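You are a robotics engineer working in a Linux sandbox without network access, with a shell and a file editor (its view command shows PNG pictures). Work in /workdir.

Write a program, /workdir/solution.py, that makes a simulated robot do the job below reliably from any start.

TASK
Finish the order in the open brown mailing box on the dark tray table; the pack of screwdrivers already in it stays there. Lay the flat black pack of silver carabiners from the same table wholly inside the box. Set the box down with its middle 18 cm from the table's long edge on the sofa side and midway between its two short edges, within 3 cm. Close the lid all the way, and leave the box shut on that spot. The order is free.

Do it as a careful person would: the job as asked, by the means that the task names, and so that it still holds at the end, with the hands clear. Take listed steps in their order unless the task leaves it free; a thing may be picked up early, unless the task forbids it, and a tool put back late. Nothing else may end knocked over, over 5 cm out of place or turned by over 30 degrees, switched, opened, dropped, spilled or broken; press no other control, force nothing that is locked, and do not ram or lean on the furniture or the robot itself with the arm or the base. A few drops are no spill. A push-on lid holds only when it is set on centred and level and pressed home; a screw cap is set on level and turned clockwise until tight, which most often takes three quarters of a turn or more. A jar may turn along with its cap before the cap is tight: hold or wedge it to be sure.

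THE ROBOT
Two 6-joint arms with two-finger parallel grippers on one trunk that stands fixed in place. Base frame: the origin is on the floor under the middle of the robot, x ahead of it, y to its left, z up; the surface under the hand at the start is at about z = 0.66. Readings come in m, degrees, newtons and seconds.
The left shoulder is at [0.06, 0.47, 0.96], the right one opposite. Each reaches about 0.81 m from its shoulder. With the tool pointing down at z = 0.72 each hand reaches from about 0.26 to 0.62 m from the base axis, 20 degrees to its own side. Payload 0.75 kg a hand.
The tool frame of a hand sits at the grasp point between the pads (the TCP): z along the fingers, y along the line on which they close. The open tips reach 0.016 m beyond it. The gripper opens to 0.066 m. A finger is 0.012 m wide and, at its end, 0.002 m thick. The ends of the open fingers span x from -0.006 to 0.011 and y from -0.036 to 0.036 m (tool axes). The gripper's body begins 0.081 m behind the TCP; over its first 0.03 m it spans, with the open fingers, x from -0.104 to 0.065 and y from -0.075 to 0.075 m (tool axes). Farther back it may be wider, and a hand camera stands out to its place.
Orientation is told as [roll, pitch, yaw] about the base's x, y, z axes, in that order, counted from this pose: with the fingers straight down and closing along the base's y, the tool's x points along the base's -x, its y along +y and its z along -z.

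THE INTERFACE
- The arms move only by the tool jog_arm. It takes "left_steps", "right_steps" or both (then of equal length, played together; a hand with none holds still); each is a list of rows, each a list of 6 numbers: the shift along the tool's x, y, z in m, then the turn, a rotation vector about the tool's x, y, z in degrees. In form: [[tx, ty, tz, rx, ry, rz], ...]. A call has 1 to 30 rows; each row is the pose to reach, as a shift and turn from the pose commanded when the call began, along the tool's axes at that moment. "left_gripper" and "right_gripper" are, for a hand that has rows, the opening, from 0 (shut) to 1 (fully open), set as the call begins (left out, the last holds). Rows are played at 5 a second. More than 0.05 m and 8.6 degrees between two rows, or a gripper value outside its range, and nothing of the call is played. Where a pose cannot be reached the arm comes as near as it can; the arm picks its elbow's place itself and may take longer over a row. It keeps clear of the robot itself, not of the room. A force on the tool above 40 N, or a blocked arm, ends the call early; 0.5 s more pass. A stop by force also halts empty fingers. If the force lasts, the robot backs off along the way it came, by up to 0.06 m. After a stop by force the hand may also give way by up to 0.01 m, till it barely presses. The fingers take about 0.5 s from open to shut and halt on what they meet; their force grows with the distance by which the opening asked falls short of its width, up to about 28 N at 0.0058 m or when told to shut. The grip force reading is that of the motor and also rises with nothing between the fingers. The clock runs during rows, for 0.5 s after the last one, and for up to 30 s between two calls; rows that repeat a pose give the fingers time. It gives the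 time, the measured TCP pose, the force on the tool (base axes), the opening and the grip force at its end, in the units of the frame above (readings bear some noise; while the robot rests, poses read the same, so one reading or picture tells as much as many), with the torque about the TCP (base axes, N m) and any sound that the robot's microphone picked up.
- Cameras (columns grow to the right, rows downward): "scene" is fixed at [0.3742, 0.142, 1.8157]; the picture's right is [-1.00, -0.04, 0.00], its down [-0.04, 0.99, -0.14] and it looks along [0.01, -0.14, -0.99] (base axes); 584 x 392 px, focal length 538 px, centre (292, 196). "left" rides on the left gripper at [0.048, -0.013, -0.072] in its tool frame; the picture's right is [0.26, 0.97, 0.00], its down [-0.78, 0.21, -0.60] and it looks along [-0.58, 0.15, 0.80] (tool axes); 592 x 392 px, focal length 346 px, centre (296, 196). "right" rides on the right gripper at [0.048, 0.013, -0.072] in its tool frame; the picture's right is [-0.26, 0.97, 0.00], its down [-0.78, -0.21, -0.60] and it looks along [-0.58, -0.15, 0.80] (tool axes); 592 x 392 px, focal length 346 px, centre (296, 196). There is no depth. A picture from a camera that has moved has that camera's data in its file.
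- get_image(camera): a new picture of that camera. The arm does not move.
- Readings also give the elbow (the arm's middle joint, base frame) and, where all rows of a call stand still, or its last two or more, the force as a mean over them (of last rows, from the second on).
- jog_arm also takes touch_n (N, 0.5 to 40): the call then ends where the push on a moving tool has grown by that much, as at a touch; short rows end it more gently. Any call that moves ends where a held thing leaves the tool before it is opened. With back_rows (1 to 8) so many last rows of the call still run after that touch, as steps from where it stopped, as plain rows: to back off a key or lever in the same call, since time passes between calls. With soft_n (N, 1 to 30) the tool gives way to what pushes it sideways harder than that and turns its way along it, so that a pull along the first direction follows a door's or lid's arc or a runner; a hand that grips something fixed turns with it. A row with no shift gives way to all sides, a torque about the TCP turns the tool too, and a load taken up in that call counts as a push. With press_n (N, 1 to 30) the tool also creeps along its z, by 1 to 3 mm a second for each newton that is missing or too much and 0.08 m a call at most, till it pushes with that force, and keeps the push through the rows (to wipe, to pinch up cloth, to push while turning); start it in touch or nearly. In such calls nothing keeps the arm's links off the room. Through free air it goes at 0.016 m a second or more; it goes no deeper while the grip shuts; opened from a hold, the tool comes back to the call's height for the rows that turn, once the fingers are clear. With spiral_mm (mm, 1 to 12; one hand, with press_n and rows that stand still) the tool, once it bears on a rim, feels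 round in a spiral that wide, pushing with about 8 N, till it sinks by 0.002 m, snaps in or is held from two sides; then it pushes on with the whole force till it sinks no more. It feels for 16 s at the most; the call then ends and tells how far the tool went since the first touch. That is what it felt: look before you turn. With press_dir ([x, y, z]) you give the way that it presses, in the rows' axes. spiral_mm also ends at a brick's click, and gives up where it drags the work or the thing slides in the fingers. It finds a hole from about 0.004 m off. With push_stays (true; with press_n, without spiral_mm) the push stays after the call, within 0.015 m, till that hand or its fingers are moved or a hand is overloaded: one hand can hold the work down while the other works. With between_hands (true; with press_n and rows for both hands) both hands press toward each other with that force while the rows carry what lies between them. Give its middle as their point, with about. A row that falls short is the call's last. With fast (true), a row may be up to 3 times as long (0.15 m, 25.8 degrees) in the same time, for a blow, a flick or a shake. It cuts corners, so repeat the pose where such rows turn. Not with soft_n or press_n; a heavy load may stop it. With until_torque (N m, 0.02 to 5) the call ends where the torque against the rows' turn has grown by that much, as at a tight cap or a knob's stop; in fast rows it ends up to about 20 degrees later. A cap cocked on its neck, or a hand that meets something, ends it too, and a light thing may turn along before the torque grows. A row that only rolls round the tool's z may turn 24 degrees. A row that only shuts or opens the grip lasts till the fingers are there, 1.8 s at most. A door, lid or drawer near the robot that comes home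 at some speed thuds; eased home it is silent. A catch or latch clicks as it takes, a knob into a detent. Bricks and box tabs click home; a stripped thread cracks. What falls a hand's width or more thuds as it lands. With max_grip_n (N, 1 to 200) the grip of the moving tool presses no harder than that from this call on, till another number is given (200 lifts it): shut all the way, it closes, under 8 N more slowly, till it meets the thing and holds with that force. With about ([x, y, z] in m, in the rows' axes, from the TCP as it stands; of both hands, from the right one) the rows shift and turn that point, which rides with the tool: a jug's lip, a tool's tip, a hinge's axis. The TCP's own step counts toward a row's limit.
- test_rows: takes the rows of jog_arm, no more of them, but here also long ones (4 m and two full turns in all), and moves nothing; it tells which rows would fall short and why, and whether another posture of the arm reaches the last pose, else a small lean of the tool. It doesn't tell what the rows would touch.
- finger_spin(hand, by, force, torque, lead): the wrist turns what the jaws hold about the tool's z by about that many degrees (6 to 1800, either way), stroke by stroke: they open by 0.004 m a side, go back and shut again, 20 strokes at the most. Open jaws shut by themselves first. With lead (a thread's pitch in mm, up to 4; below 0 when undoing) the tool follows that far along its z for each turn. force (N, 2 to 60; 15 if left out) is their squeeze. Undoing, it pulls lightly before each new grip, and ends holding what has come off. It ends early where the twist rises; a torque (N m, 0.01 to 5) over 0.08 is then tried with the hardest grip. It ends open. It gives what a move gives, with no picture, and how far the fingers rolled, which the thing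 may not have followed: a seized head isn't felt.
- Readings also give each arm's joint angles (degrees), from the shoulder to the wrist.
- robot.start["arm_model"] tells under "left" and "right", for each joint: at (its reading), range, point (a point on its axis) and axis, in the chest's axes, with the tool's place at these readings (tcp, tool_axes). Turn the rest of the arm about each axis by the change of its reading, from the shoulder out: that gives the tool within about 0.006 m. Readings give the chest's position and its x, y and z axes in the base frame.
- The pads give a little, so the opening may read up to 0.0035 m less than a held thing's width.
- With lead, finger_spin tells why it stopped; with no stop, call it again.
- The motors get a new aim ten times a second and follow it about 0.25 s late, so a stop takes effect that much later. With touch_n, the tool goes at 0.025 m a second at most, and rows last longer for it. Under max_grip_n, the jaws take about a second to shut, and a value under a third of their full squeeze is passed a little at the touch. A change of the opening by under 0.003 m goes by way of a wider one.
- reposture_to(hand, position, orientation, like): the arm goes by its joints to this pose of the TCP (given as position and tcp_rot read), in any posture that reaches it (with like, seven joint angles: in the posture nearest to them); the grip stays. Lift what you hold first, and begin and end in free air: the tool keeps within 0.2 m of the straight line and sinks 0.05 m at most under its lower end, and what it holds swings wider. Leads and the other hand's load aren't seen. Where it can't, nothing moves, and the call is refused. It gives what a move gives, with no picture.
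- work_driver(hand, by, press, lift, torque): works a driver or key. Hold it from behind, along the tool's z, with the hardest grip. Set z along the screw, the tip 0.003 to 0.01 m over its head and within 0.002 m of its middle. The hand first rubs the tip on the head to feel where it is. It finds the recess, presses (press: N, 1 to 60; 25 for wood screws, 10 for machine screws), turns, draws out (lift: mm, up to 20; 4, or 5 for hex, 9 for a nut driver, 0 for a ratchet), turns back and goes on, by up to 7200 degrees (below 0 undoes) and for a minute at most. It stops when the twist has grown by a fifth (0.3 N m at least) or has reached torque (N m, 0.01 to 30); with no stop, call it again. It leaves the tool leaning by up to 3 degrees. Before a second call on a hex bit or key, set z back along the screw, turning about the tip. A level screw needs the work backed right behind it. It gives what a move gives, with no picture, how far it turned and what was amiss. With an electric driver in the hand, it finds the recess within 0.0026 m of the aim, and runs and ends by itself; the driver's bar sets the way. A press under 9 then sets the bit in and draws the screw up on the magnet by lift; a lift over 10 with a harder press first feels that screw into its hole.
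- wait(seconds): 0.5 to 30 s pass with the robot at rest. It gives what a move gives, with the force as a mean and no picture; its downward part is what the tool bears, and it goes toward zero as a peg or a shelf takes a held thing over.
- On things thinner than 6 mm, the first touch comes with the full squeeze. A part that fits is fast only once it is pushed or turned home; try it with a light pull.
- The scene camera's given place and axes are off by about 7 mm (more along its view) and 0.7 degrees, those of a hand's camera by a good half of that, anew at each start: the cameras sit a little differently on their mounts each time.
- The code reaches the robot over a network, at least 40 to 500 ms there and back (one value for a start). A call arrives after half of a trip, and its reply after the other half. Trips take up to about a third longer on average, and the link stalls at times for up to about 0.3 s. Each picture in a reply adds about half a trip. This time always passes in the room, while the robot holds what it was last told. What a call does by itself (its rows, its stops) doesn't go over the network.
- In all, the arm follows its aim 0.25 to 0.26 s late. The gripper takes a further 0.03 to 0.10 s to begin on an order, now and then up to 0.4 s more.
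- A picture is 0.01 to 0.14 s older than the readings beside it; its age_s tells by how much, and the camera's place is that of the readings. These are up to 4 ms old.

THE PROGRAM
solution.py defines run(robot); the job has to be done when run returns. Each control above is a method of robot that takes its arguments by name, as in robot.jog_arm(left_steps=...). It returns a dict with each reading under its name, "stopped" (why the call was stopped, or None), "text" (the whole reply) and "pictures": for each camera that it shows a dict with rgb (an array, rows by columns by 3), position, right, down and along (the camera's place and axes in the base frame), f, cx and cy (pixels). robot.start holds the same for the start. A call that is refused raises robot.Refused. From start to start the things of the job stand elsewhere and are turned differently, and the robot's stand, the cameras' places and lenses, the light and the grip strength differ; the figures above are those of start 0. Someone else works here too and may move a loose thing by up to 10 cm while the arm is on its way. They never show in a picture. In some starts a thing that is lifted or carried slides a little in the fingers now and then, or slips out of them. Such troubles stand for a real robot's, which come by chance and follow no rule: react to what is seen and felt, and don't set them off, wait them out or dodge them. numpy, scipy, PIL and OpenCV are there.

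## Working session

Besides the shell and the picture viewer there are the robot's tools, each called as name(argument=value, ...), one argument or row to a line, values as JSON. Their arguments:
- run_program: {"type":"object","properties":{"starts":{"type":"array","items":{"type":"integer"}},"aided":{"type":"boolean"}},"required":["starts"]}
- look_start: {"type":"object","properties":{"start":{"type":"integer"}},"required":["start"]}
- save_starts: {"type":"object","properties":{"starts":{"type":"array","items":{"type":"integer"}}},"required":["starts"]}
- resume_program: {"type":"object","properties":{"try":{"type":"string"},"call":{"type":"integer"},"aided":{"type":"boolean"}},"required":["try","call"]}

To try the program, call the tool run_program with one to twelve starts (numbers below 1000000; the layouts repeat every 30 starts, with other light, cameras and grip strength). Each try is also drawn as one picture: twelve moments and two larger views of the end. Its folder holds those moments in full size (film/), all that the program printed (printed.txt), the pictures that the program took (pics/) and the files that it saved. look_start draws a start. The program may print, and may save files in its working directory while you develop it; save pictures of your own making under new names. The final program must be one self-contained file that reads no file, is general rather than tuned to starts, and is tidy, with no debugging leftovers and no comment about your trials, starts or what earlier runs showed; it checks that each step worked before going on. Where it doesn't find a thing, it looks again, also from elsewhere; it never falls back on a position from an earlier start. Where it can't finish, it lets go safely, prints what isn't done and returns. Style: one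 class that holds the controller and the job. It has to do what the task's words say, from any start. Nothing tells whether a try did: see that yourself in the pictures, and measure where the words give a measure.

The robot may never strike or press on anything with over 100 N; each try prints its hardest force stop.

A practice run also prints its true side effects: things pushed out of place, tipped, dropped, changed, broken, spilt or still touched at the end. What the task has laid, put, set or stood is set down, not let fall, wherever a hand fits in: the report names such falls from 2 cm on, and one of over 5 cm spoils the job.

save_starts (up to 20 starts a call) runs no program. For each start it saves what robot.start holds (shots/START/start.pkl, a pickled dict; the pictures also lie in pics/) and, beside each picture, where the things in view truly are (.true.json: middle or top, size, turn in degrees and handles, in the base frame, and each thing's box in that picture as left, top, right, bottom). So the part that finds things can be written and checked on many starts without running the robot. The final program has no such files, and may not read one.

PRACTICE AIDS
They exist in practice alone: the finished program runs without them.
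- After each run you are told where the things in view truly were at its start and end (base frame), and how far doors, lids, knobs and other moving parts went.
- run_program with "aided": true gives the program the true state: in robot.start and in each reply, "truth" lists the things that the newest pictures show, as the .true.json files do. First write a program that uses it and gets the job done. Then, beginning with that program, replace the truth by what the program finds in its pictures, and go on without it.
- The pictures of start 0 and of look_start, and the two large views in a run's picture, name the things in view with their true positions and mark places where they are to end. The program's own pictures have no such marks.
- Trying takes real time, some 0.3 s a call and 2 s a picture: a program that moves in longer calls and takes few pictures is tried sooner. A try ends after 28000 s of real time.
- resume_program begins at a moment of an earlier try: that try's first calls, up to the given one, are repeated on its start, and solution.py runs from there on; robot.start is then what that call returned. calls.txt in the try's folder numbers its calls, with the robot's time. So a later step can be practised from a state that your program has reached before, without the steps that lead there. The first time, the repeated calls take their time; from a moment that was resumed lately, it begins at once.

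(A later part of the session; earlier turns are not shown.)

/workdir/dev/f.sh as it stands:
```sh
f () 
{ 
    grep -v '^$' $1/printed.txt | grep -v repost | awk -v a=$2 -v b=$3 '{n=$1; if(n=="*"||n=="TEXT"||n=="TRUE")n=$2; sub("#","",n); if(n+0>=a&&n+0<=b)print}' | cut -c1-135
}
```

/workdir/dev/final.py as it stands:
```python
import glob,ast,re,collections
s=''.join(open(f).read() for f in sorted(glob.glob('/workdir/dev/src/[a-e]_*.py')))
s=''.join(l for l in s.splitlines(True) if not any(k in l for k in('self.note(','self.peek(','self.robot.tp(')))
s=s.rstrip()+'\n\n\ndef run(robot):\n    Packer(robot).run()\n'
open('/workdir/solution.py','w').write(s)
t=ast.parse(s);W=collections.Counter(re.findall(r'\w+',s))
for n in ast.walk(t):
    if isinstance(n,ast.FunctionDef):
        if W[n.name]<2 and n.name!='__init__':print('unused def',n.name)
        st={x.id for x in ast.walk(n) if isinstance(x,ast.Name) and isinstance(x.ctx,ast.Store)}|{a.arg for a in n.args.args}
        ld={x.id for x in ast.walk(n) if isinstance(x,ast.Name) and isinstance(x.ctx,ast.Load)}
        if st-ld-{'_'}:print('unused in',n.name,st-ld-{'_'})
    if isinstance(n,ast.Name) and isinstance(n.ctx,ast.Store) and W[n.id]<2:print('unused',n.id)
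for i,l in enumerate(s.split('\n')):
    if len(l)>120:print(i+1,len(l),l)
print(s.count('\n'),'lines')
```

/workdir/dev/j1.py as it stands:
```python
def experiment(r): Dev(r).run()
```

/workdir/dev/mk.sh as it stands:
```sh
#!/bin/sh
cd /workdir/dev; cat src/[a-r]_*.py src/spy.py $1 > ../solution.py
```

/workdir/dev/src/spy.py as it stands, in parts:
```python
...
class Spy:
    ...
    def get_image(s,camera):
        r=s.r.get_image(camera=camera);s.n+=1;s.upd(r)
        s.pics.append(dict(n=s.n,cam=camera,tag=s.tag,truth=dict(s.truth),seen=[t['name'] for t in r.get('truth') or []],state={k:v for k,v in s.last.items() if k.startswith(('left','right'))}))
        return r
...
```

View /tmp/m.png

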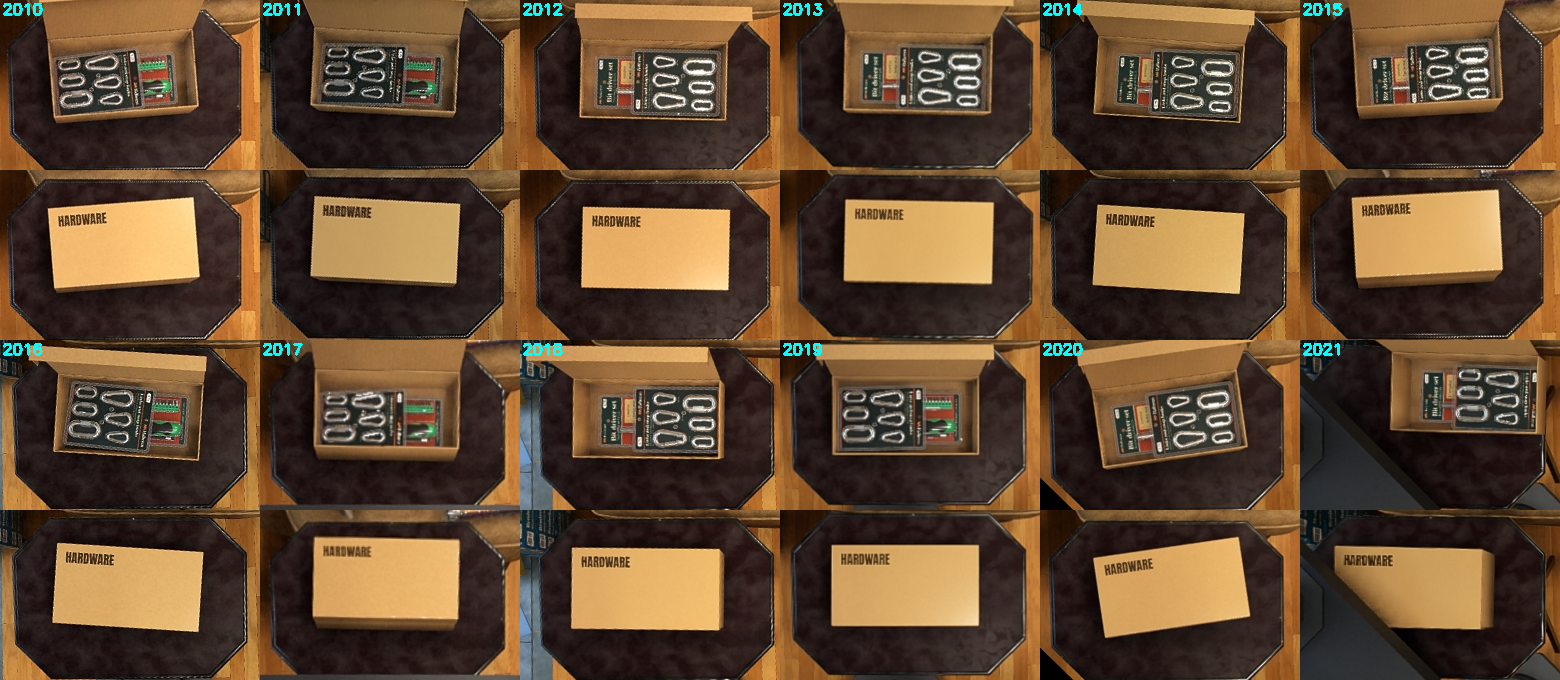

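run_program(
  starts=[2022,2023,2024,2025,2026,2027,2028,2029,2030,2031,2032,2033],
)

```text
start 2022: the program ran to its end; ended at 315 s after 104 calls; force stops 0; side effects: none; picture: runs/041_start2022/film.png
truly, at the start (base frame, m): carabiner pack middle [0.342, 0.03, 0.667], turned -173.0 degrees; mailing box middle [0.58, 0.158, 0.704], turned -90.0 degrees; tray table top [0.457, 0.15, 0.66], turned -90.0 degrees; mailing box lid middle [0.69, 0.158, 0.855], turned to 100.0 degrees (shut 0.0, open 100.0)
truly, at the end (base frame, m): mailing box middle [0.477, 0.148, 0.704], turned -97.0 degrees; tray table top [0.457, 0.15, 0.66], turned -90.0 degrees; mailing box lid middle [0.462, 0.15, 0.748], turned to -0.0 degrees (shut 0.0, open 100.0); tape measure card middle [0.15, -0.775, 0.806], turned -90.0 degrees
truly, parts that move: mailing box lid turns from 0 (shut) to 100 (open) degrees: 100 at the start, -0 to 100 on the way, -0 at the end

start 2023: the program ran to its end; ended at 355 s after 124 calls; force stops 0; side effects: none; picture: runs/041_start2023/film.png
truly, at the start (base frame, m): carabiner pack middle [0.286, -0.18, 0.667], turned 7.0 degrees; mailing box middle [0.547, -0.032, 0.704], turned -90.0 degrees; tray table top [0.407, -0.05, 0.66], turned -90.0 degrees; mailing box lid middle [0.657, -0.032, 0.855], turned to 100.0 degrees (shut 0.0, open 100.0); screwdriver pack middle [0.545, -0.032, 0.678], turned 0.0 degrees
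truly, at the end (base frame, m): carabiner pack middle [0.422, -0.116, 0.699], turned -1.0 degrees; mailing box middle [0.426, -0.057, 0.704], turned -90.0 degrees; mailing box lid middle [0.411, -0.057, 0.748], turned to -0.0 degrees (shut 0.0, open 100.0)
truly, parts that move: mailing box lid turns from 0 (shut) to 100 (open) degrees: 100 at the start, -0 to 100 on the way, -0 at the end

start 2024: the program ran to its end; ended at 253 s after 95 calls; force stops 0; side effects: none; picture: runs/041_start2024/film.png
truly, at the start (base frame, m): carabiner pack middle [0.285, -0.047, 0.667], turned -176.0 degrees; mailing box middle [0.484, -0.066, 0.704], turned -90.0 degrees; tray table top [0.407, -0.05, 0.66], turned -90.0 degrees; mailing box lid middle [0.594, -0.066, 0.855], turned to 100.0 degrees (shut 0.0, open 100.0); screwdriver pack middle [0.482, -0.066, 0.678], turned 0.0 degrees
truly, at the end (base frame, m): mailing box middle [0.427, -0.048, 0.704], turned -93.0 degrees; mailing box lid middle [0.412, -0.047, 0.748], turned to -0.0 degrees (shut 0.0, open 100.0)
truly, parts that move: mailing box lid turns from 0 (shut) to 100 (open) degrees: 100 at the start, -0 to 100 on the way, -0 at the end

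start 2025: the program ran to its end; ended at 287 s after 100 calls; force stops 1, the hardest at 40 N; side effects: none; picture: runs/041_start2025/film.png
truly, at the start (base frame, m): carabiner pack middle [0.296, -0.099, 0.667], turned -176.0 degrees; mailing box middle [0.488, 0.005, 0.704], turned -90.0 degrees; tray table top [0.407, 0.0, 0.66], turned -90.0 degrees; mailing box lid middle [0.598, 0.005, 0.855], turned to 100.0 degrees (shut 0.0, open 100.0); screwdriver pack middle [0.486, 0.005, 0.678], turned 0.0 degrees
truly, at the end (base frame, m): mailing box middle [0.428, 0.006, 0.704], turned -89.0 degrees; mailing box lid middle [0.413, 0.006, 0.748], turned to -0.0 degrees (shut 0.0, open 100.0)
truly, parts that move: mailing box lid turns from 0 (shut) to 100 (open) degrees: 100 at the start, -0 to 100 on the way, -0 at the end

start 2026: the program ran to its end; ended at 307 s after 103 calls; force stops 0; side effects: none; picture: runs/041_start2026/film.png
truly, at the start (base frame, m): carabiner pack middle [0.307, -0.108, 0.667], turned -3.0 degrees; mailing box middle [0.529, 0.06, 0.704], turned -90.0 degrees; tray table top [0.407, 0.05, 0.66], turned -90.0 degrees; mailing box lid middle [0.639, 0.06, 0.855], turned to 100.0 degrees (shut 0.0, open 100.0); screwdriver pack middle [0.527, 0.06, 0.678], turned 0.0 degrees
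truly, at the end (base frame, m): carabiner pack middle [0.436, -0.009, 0.699], turned 3.0 degrees; mailing box middle [0.436, 0.05, 0.704], turned -87.0 degrees; tray table top [0.407, 0.05, 0.66], turned -90.0 degrees; mailing box lid middle [0.421, 0.049, 0.748], turned to -0.0 degrees (shut 0.0, open 100.0)
truly, parts that move: mailing box lid turns from 0 (shut) to 100 (open) degrees: 100 at the start, -0 to 100 on the way, -0 at the end

start 2027: the program ran to its end; ended at 349 s after 125 calls; force stops 0; side effects: none; picture: runs/041_start2027/film.png
truly, at the start (base frame, m): carabiner pack middle [0.314, -0.015, 0.667], turned -179.0 degrees; mailing box middle [0.505, 0.037, 0.704], turned -90.0 degrees; tray table top [0.407, 0.05, 0.66], turned -90.0 degrees; mailing box lid middle [0.615, 0.037, 0.855], turned to 100.0 degrees (shut 0.0, open 100.0); screwdriver pack middle [0.503, 0.037, 0.678], turned 0.0 degrees
truly, at the end (base frame, m): mailing box middle [0.437, 0.057, 0.704], turned -90.0 degrees; mailing box lid middle [0.422, 0.057, 0.748], turned to -0.0 degrees (shut 0.0, open 100.0)
truly, parts that move: mailing box lid turns from 0 (shut) to 100 (open) degrees: 100 at the start, -0 to 100 on the way, -0 at the end

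start 2028: the program ran to its end; ended at 388 s after 122 calls; force stops 0; side effects: none; picture: runs/041_start2028/film.png
truly, at the start (base frame, m): carabiner pack middle [0.334, -0.003, 0.667], turned -162.0 degrees; mailing box middle [0.577, 0.065, 0.704], turned -90.0 degrees; tray table top [0.457, 0.05, 0.66], turned -90.0 degrees; mailing box lid middle [0.687, 0.065, 0.855], turned to 100.0 degrees (shut 0.0, open 100.0)
truly, at the end (base frame, m): mailing box middle [0.478, 0.05, 0.704], turned -94.0 degrees; mailing box lid middle [0.464, 0.051, 0.748], turned to -0.0 degrees (shut 0.0, open 100.0)
truly, parts that move: mailing box lid turns from 0 (shut) to 100 (open) degrees: 100 at the start, -0 to 100 on the way, -0 at the end

start 2029: the program ran to its end; ended at 259 s after 90 calls; force stops 0; side effects: none; picture: runs/041_start2029/film.png
truly, at the start (base frame, m): carabiner pack middle [0.34, -0.03, 0.667], turned 0.0 degrees; mailing box middle [0.536, 0.06, 0.704], turned -90.0 degrees; tray table top [0.457, 0.05, 0.66], turned -90.0 degrees; mailing box lid middle [0.646, 0.06, 0.855], turned to 100.0 degrees (shut 0.0, open 100.0)
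truly, at the end (base frame, m): carabiner pack middle [0.493, -0.006, 0.699], turned 4.0 degrees; mailing box middle [0.486, 0.053, 0.704], turned -86.0 degrees; tray table top [0.457, 0.05, 0.66], turned -90.0 degrees; mailing box lid middle [0.471, 0.052, 0.748], turned to -0.0 degrees (shut 0.0, open 100.0)
truly, parts that move: mailing box lid turns from 0 (shut) to 100 (open) degrees: 100 at the start, -0 to 100 on the way, -0 at the end

start 2030: the program ran to its end; ended at 257 s after 91 calls; force stops 0; side effects: none; picture: runs/041_start2030/film.png
truly, at the start (base frame, m): carabiner pack middle [0.28, -0.091, 0.667], turned 168.0 degrees; mailing box middle [0.507, -0.061, 0.704], turned -90.0 degrees; tray table top [0.407, -0.05, 0.66], turned -90.0 degrees; mailing box lid middle [0.617, -0.061, 0.855], turned to 100.0 degrees (shut 0.0, open 100.0); screwdriver pack middle [0.505, -0.061, 0.678], turned 0.0 degrees
truly, at the end (base frame, m): mailing box middle [0.426, -0.054, 0.704], turned -83.0 degrees; mailing box lid middle [0.411, -0.055, 0.748], turned to -0.0 degrees (shut 0.0, open 100.0)
truly, parts that move: mailing box lid turns from 0 (shut) to 100 (open) degrees: 100 at the start, -0 to 100 on the way, -0 at the end

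start 2031: the program ran to its end; ended at 339 s after 124 calls; force stops 0; side effects: none; picture: runs/041_start2031/film.png
truly, at the start (base frame, m): carabiner pack middle [0.281, -0.119, 0.667], turned 168.0 degrees; mailing box middle [0.497, -0.004, 0.704], turned -90.0 degrees; tray table top [0.407, 0.0, 0.66], turned -90.0 degrees; mailing box lid middle [0.607, -0.004, 0.855], turned to 100.0 degrees (shut 0.0, open 100.0)
truly, at the end (base frame, m): mailing box middle [0.431, 0.0, 0.704], turned -95.0 degrees; mailing box lid middle [0.416, 0.001, 0.748], turned to -0.0 degrees (shut 0.0, open 100.0)
truly, parts that move: mailing box lid turns from 0 (shut) to 100 (open) degrees: 100 at the start, -0 to 100 on the way, -0 at the end

start 2032: the program ran to its end; ended at 294 s after 94 calls; force stops 0; side effects: none; picture: runs/041_start2032/film.png
truly, at the start (base frame, m): carabiner pack middle [0.303, -0.116, 0.667], turned -106.0 degrees; mailing box middle [0.536, -0.038, 0.704], turned -90.0 degrees; tray table top [0.407, -0.05, 0.66], turned -90.0 degrees; mailing box lid middle [0.646, -0.038, 0.855], turned to 100.0 degrees (shut 0.0, open 100.0); screwdriver pack middle [0.534, -0.038, 0.678], turned 0.0 degrees
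truly, at the end (base frame, m): mailing box middle [0.433, -0.055, 0.704], turned -93.0 degrees; mailing box lid middle [0.418, -0.054, 0.748], turned to -0.0 degrees (shut 0.0, open 100.0)
truly, parts that move: mailing box lid turns from 0 (shut) to 100 (open) degrees: 100 at the start, -0 to 100 on the way, -0 at the end

start 2033: the program ran to its end; ended at 316 s after 98 calls; force stops 0; side effects: none; picture: runs/041_start2033/film.png
truly, at the start (base frame, m): carabiner pack middle [0.264, -0.093, 0.667], turned 179.0 degrees; mailing box middle [0.498, 0.012, 0.704], turned -90.0 degrees; tray table top [0.407, 0.0, 0.66], turned -90.0 degrees; mailing box lid middle [0.608, 0.012, 0.855], turned to 100.0 degrees (shut 0.0, open 100.0); screwdriver pack middle [0.496, 0.012, 0.678], turned 0.0 degrees
truly, at the end (base frame, m): mailing box middle [0.414, 0.007, 0.704], turned -93.0 degrees; mailing box lid middle [0.399, 0.008, 0.748], turned to -0.0 degrees (shut 0.0, open 100.0)
truly, parts that move: mailing box lid turns from 0 (shut) to 100 (open) degrees: 100 at the start, -0 to 100 on the way, -0 at the end
```

```bash
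cd /workdir/dev; wc -c ../runs/041_*/printed.txt | tail -1; python3 chk.py 041 && echo ok; cut -c1-160 ../runs/041_start2025/calls.txt | awk '{printf "%s; ", $0}' | sed 's/ s jog_arm/j/g; s/ s get_image/IMG/g; s/ s reposture_to/R/g'; ls ../runs/041_start2025/pics/*.png | xargs -n1 basename | tr '\n' ' '
```

```text
0 total
ok
1 4.5j; 2 5.6R; 3 5.9IMG; 4 11.5j; 5 12.6R; 6 12.9IMG; 7 16.6j; 8 19.4j; 9 19.7IMG; 10 22.0R; 11 24.1R; 12 31.4IMG; 13 33.5IMG; 14 40.5j; 15 45.9j; 16 46.2IMG; 17 50.1j; 18 50.4IMG; 19 53.1j; 20 55.4j; 21 56.5j; 22 60.7j; 23 62.2j; 24 64.0j; 25 69.0j; 26 70.0R; 27 70.4IMG; 28 72.1IMG; 29 79.3j; 30 84.6j; 31 84.9IMG; 32 88.9j; 33 89.2IMG; 34 91.9j; 35 94.0j; 36 95.7j; 37 100.0j; 38 102.7j; 39 104.6j; 40 109.7j; 41 110.8R; 42 111.1IMG; 43 112.7IMG; 44 119.8j; 45 124.2j; 46 124.5IMG; 47 126.1IMG; 48 131.3j; 49 133.9j; 50 136.0j; 51 138.7j; 52 143.3j; 53 143.7IMG; 54 146.1j; 55 146.5IMG; 56 152.4j; 57 155.1j; 58 156.9j; 59 161.4j; 60 164.0j; 61 170.0j; 62 171.1R; 63 171.4IMG; 64 173.2IMG; 65 183.4j; 66 190.4j; 67 191.6j; 68 191.9IMG; 69 196.5j; 70 200.3j; 71 203.0j; 72 209.9j; 73 211.2j; 74 212.3R; 75 212.6IMG; 76 214.2IMG; 77 217.3j; 78 223.0j; 79 223.4IMG; 80 227.1j; 81 232.4j; 82 234.6j; 83 241.2j; 84 242.3R; 85 242.6IMG; 86 244.9j; 87 251.9j; 88 252.9j; 89 256.4j; 90 260.3j; 91 262.3j; 92 263.8j; 93 267.0j; 94 271.7j; 95 275.5j; 96 277.4j; 97 284.3j; 98 285.3j; 99 286.5R; 100 286.8IMG; 000_left.png 000_right.png 000_scene.png 004_right.png 008_left.png 012_scene.png 015_scene.png 016_scene.png 021_right.png 023_right.png 035_scene.png 036_scene.png 041_right.png 043_right.png 055_scene.png 056_scene.png 060_right.png 061_scene.png 069_scene.png 071_scene.png 081_scene.png 082_scene.png 087_scene.png 095_scene.png 096_scene.png 099_scene.png 106_scene.png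 124_scene.png 
```

View /tmp/m.png

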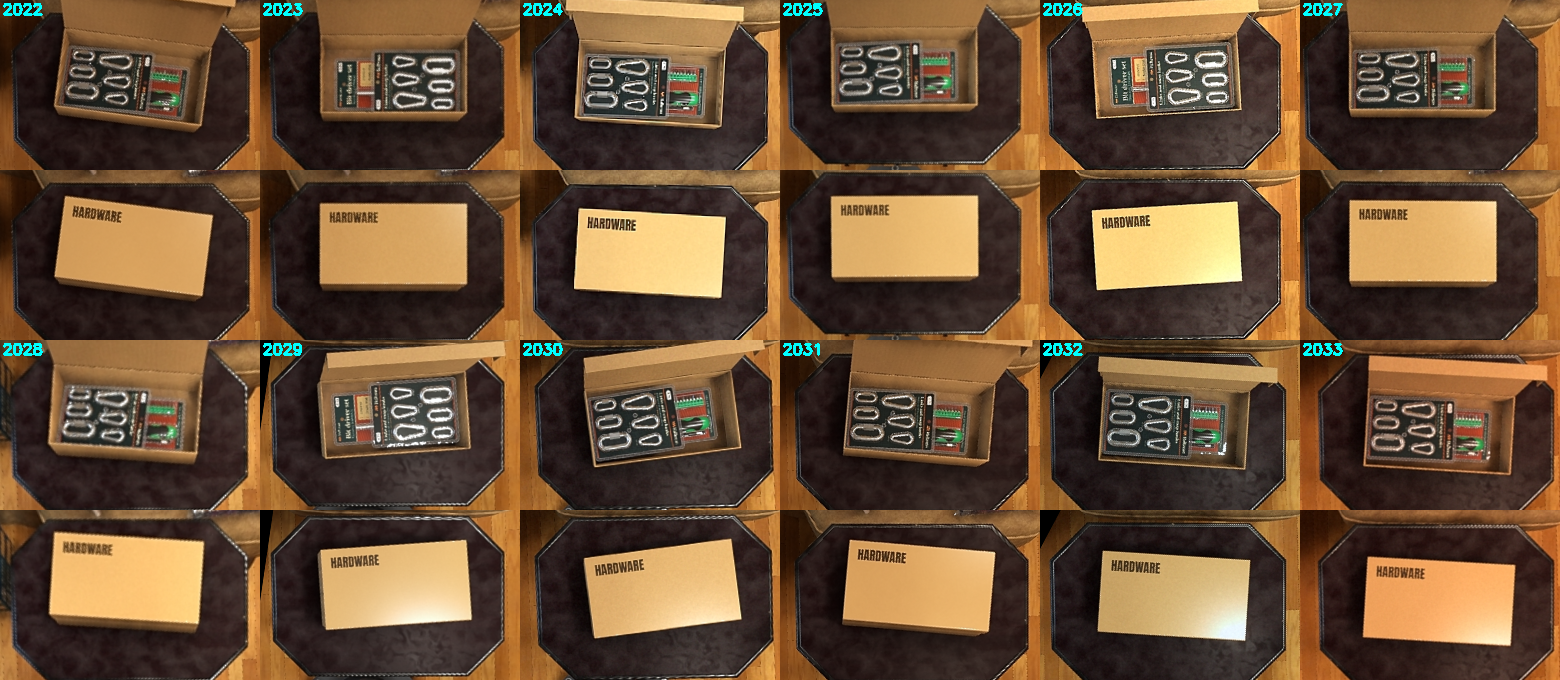

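```bash
cd /workdir/dev; ./mk.sh j1.py
```

```text
(no output)
```

run_program(
  starts=[2025],
  aided=true,
)

```text
start 2025: the program ran to its end; ended at 249 s after 84 calls; force stops 0; side effects: none; picture: runs/042_start2025/film.png
truly, at the start (base frame, m): carabiner pack middle [0.296, -0.099, 0.667], turned -176.0 degrees; mailing box middle [0.488, 0.005, 0.704], turned -90.0 degrees; tray table top [0.407, 0.0, 0.66], turned -90.0 degrees; mailing box lid middle [0.598, 0.005, 0.855], turned to 100.0 degrees (shut 0.0, open 100.0); screwdriver pack middle [0.486, 0.005, 0.678], turned 0.0 degrees
truly, at the end (base frame, m): mailing box middle [0.426, 0.005, 0.704], turned -90.0 degrees; mailing box lid middle [0.412, 0.005, 0.748], turned to -0.0 degrees (shut 0.0, open 100.0)
truly, parts that move: mailing box lid turns from 0 (shut) to 100 (open) degrees: 100 at the start, -0 to 100 on the way, -0 at the end
```

```bash
cd /workdir/dev; . ./f.sh; f ../runs/042_start2025 13 28; cat > ../solution.py <<'E'
def run(robot):
    print(robot.start['text'])
    robot.get_image(camera='right')
E
```

```text
* 13 pack [0.301 -0.085 0.665 y-176 t3] 0.658 1.000 ERR [ 5. 14.  5.] yaw -0.4
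* 13 step right [-0.110 -0.257 0.000 y-168 t0] [-0.108 -0.099 0.000 y-176 t0] 0.081 
* 13 drag 1.087 right [0.005 0.015 0.016 y90 t180] 16 16 
  #15 t46 right to [ 0.302 -0.171  0.776] err mm [-2.4 -1.7 -3.3] 0.5 deg F [2.5, 3.5, 5.0] op 0.046 
* 16 sight [0.294 -0.095 0.660 y-176 t2] 0.565 0.708 right ERR [-1.  0. -3.] yaw -0.4
  #17 t50 right to [ 0.291 -0.112  0.71 ] err mm [-0.2 -0.1 -0.2] 0.6 deg F [-5.2, -10.8, 6.7] op 0.046 
* 18 sight [0.295 -0.097 0.658 y-177 t2] 0.485 0.536 right ERR [-0.  0. -2.] yaw -0.6
  #19 t54 right to [ 0.291 -0.113  0.691] err mm [-0.6  0.7  1.1] 0.3 deg F [-6.4, -8.8, 6.2] op 0.046 
* 19 offset [-0.0063 -0.0118 -0.0023] 
  #20 t56 right to [ 0.291 -0.113  0.677] err mm [1.2 1.5 2.5] 0.6 deg F [-9.8, -13.1, 14.1] op 0.0464 
  #22 t62 right to [ 0.294 -0.269  0.679] err mm [ 2.6  4.2 -0.1] 0.6 deg F [8.4, 10.0, -7.2] op 0.0308 
  #24 t66 right to [ 0.297 -0.265  0.719] err mm [ 1.1 -3.1 -2.8] 0.5 deg F [6.9, 6.9, -12.5] op 0.0458 
  #25 t71 right to [ 0.24 -0.5   1.1 ] err mm [-1.6 -1.4 -1.2] 0.5 deg F [0.8, 1.6, -9.0] op 0.0458 
* 27 box [0.491 0.017 0.660 y-0 t0] 0.588 1.000 ERR [ 3. 12.  0.] yaw -0.4
* 28 pack [0.304 -0.236 0.658 y-169 t3] 0.597 1.000 ERR [ 6. 15. -2.] yaw -1.4
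* 28 step right [-0.110 -0.257 0.000 y-168 t0] [-0.106 -0.250 0.000 y-169 t0] -0.020 
* 28 lay 0.108 right (0, np.float64(0.0)) 
```

resume_program(
  try="041_start2025",
  call=21,
)

```text
start 2025: the program ran to its end; ended at 57 s after 1 calls; force stops 1, the hardest at 40 N; side effects: none; picture: runs/043_start2025/film.png
truly, at the start (base frame, m): carabiner pack middle [0.296, -0.099, 0.667], turned -176.0 degrees; mailing box middle [0.488, 0.005, 0.704], turned -90.0 degrees; tray table top [0.407, 0.0, 0.66], turned -90.0 degrees; mailing box lid middle [0.598, 0.005, 0.855], turned to 100.0 degrees (shut 0.0, open 100.0); screwdriver pack middle [0.486, 0.005, 0.678], turned 0.0 degrees
truly, at the end (base frame, m): carabiner pack middle [0.296, -0.098, 0.667], turned -176.0 degrees; mailing box middle [0.488, 0.005, 0.704], turned -90.0 degrees; tray table top [0.407, 0.0, 0.66], turned -90.0 degrees; mailing box lid middle [0.598, 0.005, 0.855], turned to 100.0 degrees (shut 0.0, open 100.0); screwdriver pack middle [0.486, 0.005, 0.678], turned 0.0 degrees
truly, parts that move: mailing box lid turns from 0 (shut) to 100 (open) degrees: 100 at the start, 100 to 100 on the way, 100 at the end
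t: 56.5
left_position: [0.2402, 0.5, 1.0978]
left_tcp_rot: [0.1, 0.5, 0.1]
left_wrist_force: [1.3, -1.1, -1.0]
left_mean force: [0.21, 0.4, -0.47]
left_torque: [0.06, -0.09, -0.06]
left_opening: 0.066
left_finger_force: 0.1
left_joint angles: [-9.3, -32.5, 0.0, 112.4, -0.2, 100.6, -9.3]
left_elbow: [-0.0491, 0.452, 1.2452]
right_position: [0.2915, -0.1115, 0.6794]
right_tcp_rot: [0.4, -2.0, 94.0]
right_wrist_force: [-1.9, -1.4, 0.3]
right_mean force: [-6.56, -10.22, 14.74]
right_torque: [0.23, -0.21, 0.05]
right_opening: 0.0376
right_finger_force: 0.0
right_joint angles: [56.4, 45.4, 0.0, 100.9, 2.8, 32.4, -39.9]
right_elbow: [0.2011, -0.257, 1.128]
right joints allow a turn about the tool's z of: [210.0, -130.0]
chest position: [-0.0001, -0.0001, 0.9599]
chest axes: [[1.0, 0.0, 0.0], [0.0, 1.0, 0.0], [0.0, 0.0, 1.0]]
stops so far: 1, the hardest at 40 N
stopped in row 1 (right hand): the force on the tool passed its limit at 40 N (the readings are from after the stop); the commanded pose is now the measured one
```

```bash
cd /workdir/dev; python3 final.py && cmp ../solution.py final_v2.py && echo same
```

```text
1132 lines
same
```

run_program(
  starts=[2034,2035,2036,2037,2038,2039,48213,173902,350051,529876,764412,918345],
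)

```text
start 2034: the program ran to its end; ended at 293 s after 109 calls; force stops 0; side effects: none; picture: runs/044_start2034/film.png
truly, at the start (base frame, m): carabiner pack middle [0.284, -0.096, 0.667], turned 86.0 degrees; mailing box middle [0.538, -0.02, 0.704], turned -90.0 degrees; tray table top [0.407, 0.0, 0.66], turned -90.0 degrees; mailing box lid middle [0.648, -0.02, 0.855], turned to 100.0 degrees (shut 0.0, open 100.0)
truly, at the end (base frame, m): mailing box middle [0.431, -0.004, 0.704], turned -91.0 degrees; mailing box lid middle [0.416, -0.003, 0.748], turned to -0.0 degrees (shut 0.0, open 100.0)
truly, parts that move: mailing box lid turns from 0 (shut) to 100 (open) degrees: 100 at the start, -0 to 100 on the way, -0 at the end

start 2035: the program ran to its end; ended at 290 s after 97 calls; force stops 0; side effects: none; picture: runs/044_start2035/film.png
truly, at the start (base frame, m): carabiner pack middle [0.273, -0.117, 0.667], turned 10.0 degrees; mailing box middle [0.496, 0.017, 0.704], turned -90.0 degrees; tray table top [0.407, 0.0, 0.66], turned -90.0 degrees; mailing box lid middle [0.606, 0.017, 0.855], turned to 100.0 degrees (shut 0.0, open 100.0); screwdriver pack middle [0.494, 0.017, 0.678], turned 0.0 degrees
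truly, at the end (base frame, m): carabiner pack middle [0.432, -0.053, 0.699], turned -1.0 degrees; mailing box middle [0.433, 0.007, 0.704], turned -91.0 degrees; mailing box lid middle [0.418, 0.007, 0.748], turned to -0.0 degrees (shut 0.0, open 100.0)
truly, parts that move: mailing box lid turns from 0 (shut) to 100 (open) degrees: 100 at the start, -0 to 100 on the way, -0 at the end

start 2036: the program ran to its end; ended at 254 s after 96 calls; force stops 0; side effects: none; picture: runs/044_start2036/film.png
truly, at the start (base frame, m): carabiner pack middle [0.3, -0.056, 0.667], turned -3.0 degrees; mailing box middle [0.503, -0.015, 0.704], turned -90.0 degrees; tray table top [0.407, 0.0, 0.66], turned -90.0 degrees; mailing box lid middle [0.613, -0.015, 0.855], turned to 100.0 degrees (shut 0.0, open 100.0); screwdriver pack middle [0.501, -0.015, 0.678], turned 0.0 degrees
truly, at the end (base frame, m): carabiner pack middle [0.417, -0.059, 0.699], turned -1.0 degrees; mailing box middle [0.422, 0.0, 0.704], turned -92.0 degrees; tray table top [0.407, 0.0, 0.66], turned -90.0 degrees; mailing box lid middle [0.407, 0.001, 0.748], turned to -0.0 degrees (shut 0.0, open 100.0)
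truly, parts that move: mailing box lid turns from 0 (shut) to 100 (open) degrees: 100 at the start, -0 to 100 on the way, -0 at the end

start 2037: the program ran to its end; ended at 334 s after 109 calls; force stops 0; side effects: none; picture: runs/044_start2037/film.png
truly, at the start (base frame, m): carabiner pack middle [0.34, -0.13, 0.667], turned 0.0 degrees; mailing box middle [0.529, -0.033, 0.704], turned -90.0 degrees; tray table top [0.457, -0.05, 0.66], turned -90.0 degrees; mailing box lid middle [0.639, -0.033, 0.855], turned to 100.0 degrees (shut 0.0, open 100.0)
truly, at the end (base frame, m): carabiner pack middle [0.465, -0.114, 0.699], turned -4.0 degrees; mailing box middle [0.474, -0.055, 0.704], turned -94.0 degrees; mailing box lid middle [0.459, -0.054, 0.748], turned to -0.0 degrees (shut 0.0, open 100.0)
truly, parts that move: mailing box lid turns from 0 (shut) to 100 (open) degrees: 100 at the start, -0 to 100 on the way, -0 at the end

start 2038: the program ran to its end; ended at 247 s after 89 calls; force stops 0; side effects: none; picture: runs/044_start2038/film.png
truly, at the start (base frame, m): carabiner pack middle [0.291, -0.02, 0.667], turned -14.0 degrees; mailing box middle [0.543, 0.039, 0.704], turned -90.0 degrees; tray table top [0.407, 0.05, 0.66], turned -90.0 degrees; mailing box lid middle [0.653, 0.039, 0.855], turned to 100.0 degrees (shut 0.0, open 100.0)
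truly, at the end (base frame, m): carabiner pack middle [0.432, -0.018, 0.699], turned 2.0 degrees; mailing box middle [0.43, 0.042, 0.704], turned -88.0 degrees; mailing box lid middle [0.415, 0.041, 0.748], turned to -0.0 degrees (shut 0.0, open 100.0)
truly, parts that move: mailing box lid turns from 0 (shut) to 100 (open) degrees: 100 at the start, -0 to 100 on the way, -0 at the end

start 2039: the program ran to its end; ended at 233 s after 85 calls; force stops 0; side effects: none; picture: runs/044_start2039/film.png
truly, at the start (base frame, m): carabiner pack middle [0.294, -0.043, 0.667], turned 137.0 degrees; mailing box middle [0.541, -0.045, 0.704], turned -90.0 degrees; tray table top [0.407, -0.05, 0.66], turned -90.0 degrees; mailing box lid middle [0.651, -0.045, 0.855], turned to 100.0 degrees (shut 0.0, open 100.0); screwdriver pack middle [0.539, -0.045, 0.678], turned 0.0 degrees
truly, at the end (base frame, m): mailing box middle [0.431, -0.043, 0.704], turned -88.0 degrees; mailing box lid middle [0.416, -0.043, 0.748], turned to -0.0 degrees (shut 0.0, open 100.0)
truly, parts that move: mailing box lid turns from 0 (shut) to 100 (open) degrees: 100 at the start, -0 to 100 on the way, -0 at the end

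start 48213: the program ran to its end; ended at 286 s after 108 calls; force stops 0; side effects: none; picture: runs/044_start48213/film.png
truly, at the start (base frame, m): carabiner pack middle [0.295, -0.072, 0.667], turned -14.0 degrees; mailing box middle [0.53, 0.03, 0.704], turned -90.0 degrees; tray table top [0.407, 0.05, 0.66], turned -90.0 degrees; mailing box lid middle [0.64, 0.03, 0.855], turned to 100.0 degrees (shut 0.0, open 100.0)
truly, at the end (base frame, m): carabiner pack middle [0.436, -0.015, 0.699], turned -1.0 degrees; mailing box middle [0.439, 0.044, 0.704], turned -91.0 degrees; mailing box lid middle [0.424, 0.045, 0.748], turned to -0.0 degrees (shut 0.0, open 100.0)
truly, parts that move: mailing box lid turns from 0 (shut) to 100 (open) degrees: 100 at the start, -0 to 100 on the way, -0 at the end

start 173902: the program ran to its end; ended at 333 s after 104 calls; force stops 0; side effects: none; picture: runs/044_start173902/film.png
truly, at the start (base frame, m): carabiner pack middle [0.303, -0.116, 0.667], turned -106.0 degrees; mailing box middle [0.536, -0.038, 0.704], turned -90.0 degrees; tray table top [0.407, -0.05, 0.66], turned -90.0 degrees; mailing box lid middle [0.646, -0.038, 0.855], turned to 100.0 degrees (shut 0.0, open 100.0); screwdriver pack middle [0.534, -0.038, 0.678], turned 0.0 degrees
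truly, at the end (base frame, m): mailing box middle [0.432, -0.052, 0.704], turned -93.0 degrees; mailing box lid middle [0.417, -0.052, 0.748], turned to -0.0 degrees (shut 0.0, open 100.0)
truly, parts that move: mailing box lid turns from 0 (shut) to 100 (open) degrees: 100 at the start, -0 to 100 on the way, -0 at the end

start 350051: the program ran to its end; ended at 516 s after 200 calls; force stops 0; side effects: none; picture: runs/044_start350051/film.png
truly, at the start (base frame, m): carabiner pack middle [0.276, 0.165, 0.667], turned -132.0 degrees; mailing box middle [0.325, 0.407, 0.704], turned -45.0 degrees; tray table top [0.252, 0.323, 0.66], turned -45.0 degrees; mailing box lid middle [0.403, 0.485, 0.855], turned to 100.0 degrees (shut 0.0, open 100.0); tape measure card middle [0.548, -0.689, 0.806], turned -45.0 degrees; tape measure middle [0.514, -0.722, 0.822], turned -45.0 degrees; tape measure middle [0.656, -0.581, 0.822], turned -45.0 degrees; tape measure card middle [0.689, -0.548, 0.806], turned -45.0 degrees; screwdriver pack middle [0.324, 0.406, 0.678], turned 45.0 degrees
truly, at the end (base frame, m): carabiner pack middle [0.3, 0.294, 0.699], turned -137.0 degrees; mailing box middle [0.267, 0.336, 0.704], turned -46.0 degrees; mailing box lid middle [0.257, 0.326, 0.748], turned to 0.0 degrees (shut 0.0, open 100.0); blue-cord bungee jar middle [0.375, -0.862, 0.907], turned -45.0 degrees; strapped blue-cord bungee bundle middle [0.375, -0.862, 0.894], turned 43.0 degrees
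truly, parts that move: mailing box lid turns from 0 (shut) to 100 (open) degrees: 100 at the start, -0 to 100 on the way, 0 at the end

start 529876: the program ran to its end; ended at 260 s after 95 calls; force stops 0; side effects: none; picture: runs/044_start529876/film.png
truly, at the start (base frame, m): carabiner pack middle [0.307, -0.108, 0.667], turned -3.0 degrees; mailing box middle [0.529, 0.06, 0.704], turned -90.0 degrees; tray table top [0.407, 0.05, 0.66], turned -90.0 degrees; mailing box lid middle [0.639, 0.06, 0.855], turned to 100.0 degrees (shut 0.0, open 100.0); screwdriver pack middle [0.527, 0.06, 0.678], turned 0.0 degrees
truly, at the end (base frame, m): carabiner pack middle [0.427, -0.001, 0.699], turned 4.0 degrees; mailing box middle [0.428, 0.059, 0.704], turned -86.0 degrees; tray table top [0.407, 0.05, 0.66], turned -90.0 degrees; mailing box lid middle [0.413, 0.058, 0.748], turned to -0.0 degrees (shut 0.0, open 100.0)
truly, parts that move: mailing box lid turns from 0 (shut) to 100 (open) degrees: 100 at the start, -0 to 100 on the way, -0 at the end

start 764412: the program ran to its end; ended at 403 s after 128 calls; force stops 0; side effects: none; picture: runs/044_start764412/film.png
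truly, at the start (base frame, m): carabiner pack middle [0.342, 0.03, 0.667], turned -173.0 degrees; mailing box middle [0.58, 0.158, 0.704], turned -90.0 degrees; tray table top [0.457, 0.15, 0.66], turned -90.0 degrees; mailing box lid middle [0.69, 0.158, 0.855], turned to 100.0 degrees (shut 0.0, open 100.0); screwdriver pack middle [0.578, 0.158, 0.678], turned 0.0 degrees
truly, at the end (base frame, m): mailing box middle [0.488, 0.145, 0.704], turned -98.0 degrees; mailing box lid middle [0.474, 0.147, 0.748], turned to -0.0 degrees (shut 0.0, open 100.0); tape measure card middle [0.15, -0.775, 0.806], turned -90.0 degrees
truly, parts that move: mailing box lid turns from 0 (shut) to 100 (open) degrees: 100 at the start, -0 to 100 on the way, -0 at the end

start 918345: the program ran to its end; ended at 234 s after 86 calls; force stops 0; side effects: none; picture: runs/044_start918345/film.png
truly, at the start (base frame, m): carabiner pack middle [0.296, -0.099, 0.667], turned -176.0 degrees; mailing box middle [0.488, 0.005, 0.704], turned -90.0 degrees; tray table top [0.407, 0.0, 0.66], turned -90.0 degrees; mailing box lid middle [0.598, 0.005, 0.855], turned to 100.0 degrees (shut 0.0, open 100.0); screwdriver pack middle [0.486, 0.005, 0.678], turned 0.0 degrees
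truly, at the end (base frame, m): mailing box middle [0.428, 0.004, 0.704], turned -89.0 degrees; mailing box lid middle [0.413, 0.004, 0.748], turned to -0.0 degrees (shut 0.0, open 100.0)
truly, parts that move: mailing box lid turns from 0 (shut) to 100 (open) degrees: 100 at the start, -0 to 100 on the way, -0 at the end
```

```bash
cd /workdir/dev; wc -c ../runs/044_*/printed.txt | tail -1; python3 chk.py 044 && echo ok; cmp ../solution.py final_v2.py && echo same; grep -n "^import\|^from\|^class\|open(\|truth" ../solution.py; tail -22 ../solution.py
```

```text
0 total
ok
same
8:from contextlib import suppress
9:from itertools import chain, product
11:import cv2
12:import numpy as np
13:from numpy.linalg import inv, norm
14:from scipy.spatial.transform import Rotation as Rot
442:class Packer:
        self.locate('table')

    def run(self):
        open_items = ['lay the carabiners in the box', 'close the lid', 'set the box on its spot', 'clear the hands']
        try:
            self.prepare()
            self.fill_box()
            del open_items[0]
            self.move_box(self.closing_spot())
            self.close_lid()
            del open_items[0]
            self.move_box(self.table @ SPOT)
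            del open_items[0]
            self.park()
        except (Unfinished, self.robot.Refused) as reason:
            print(f'Stopped: {reason}. Not done: {"; ".join(open_items)}.')
            with suppress(Unfinished, self.robot.Refused):
                self.park()


def run(robot):
    Packer(robot).run()
```

View /tmp/m.png

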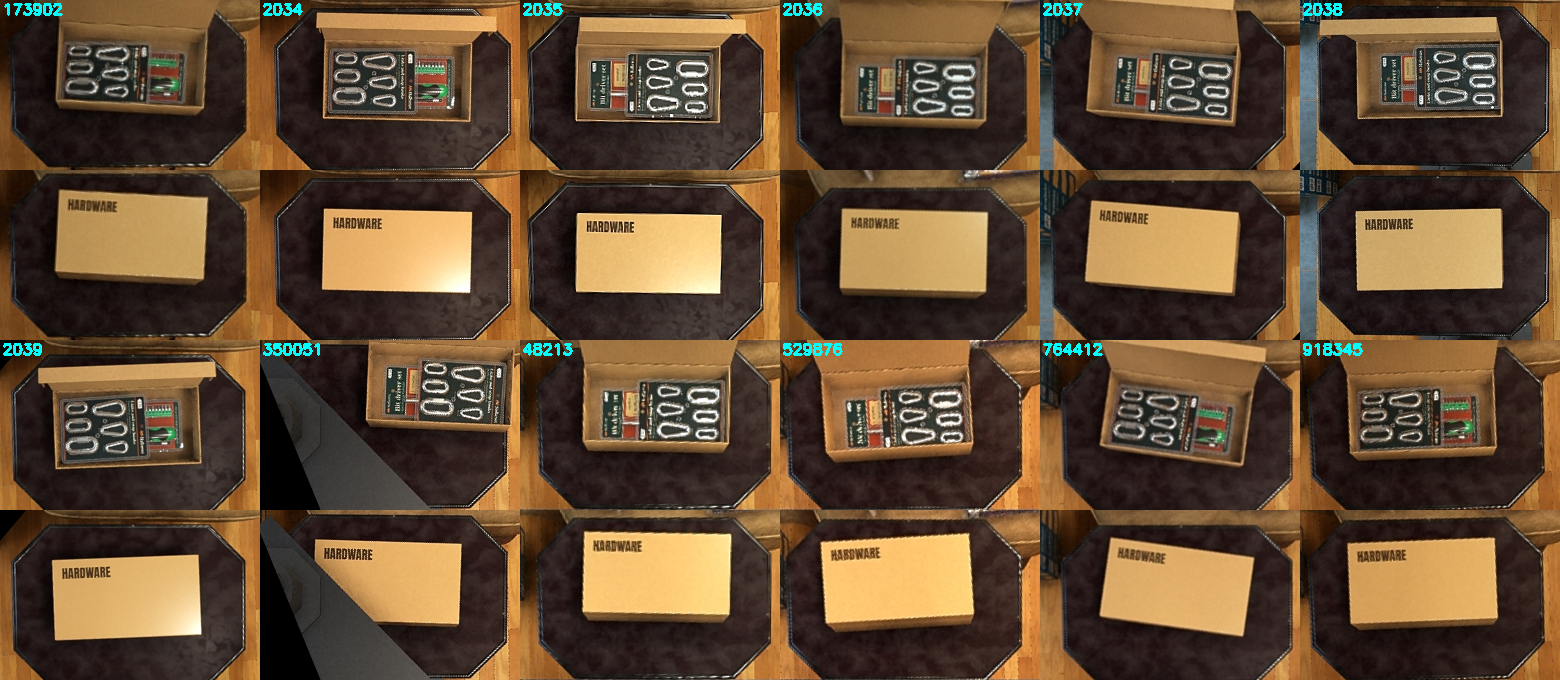

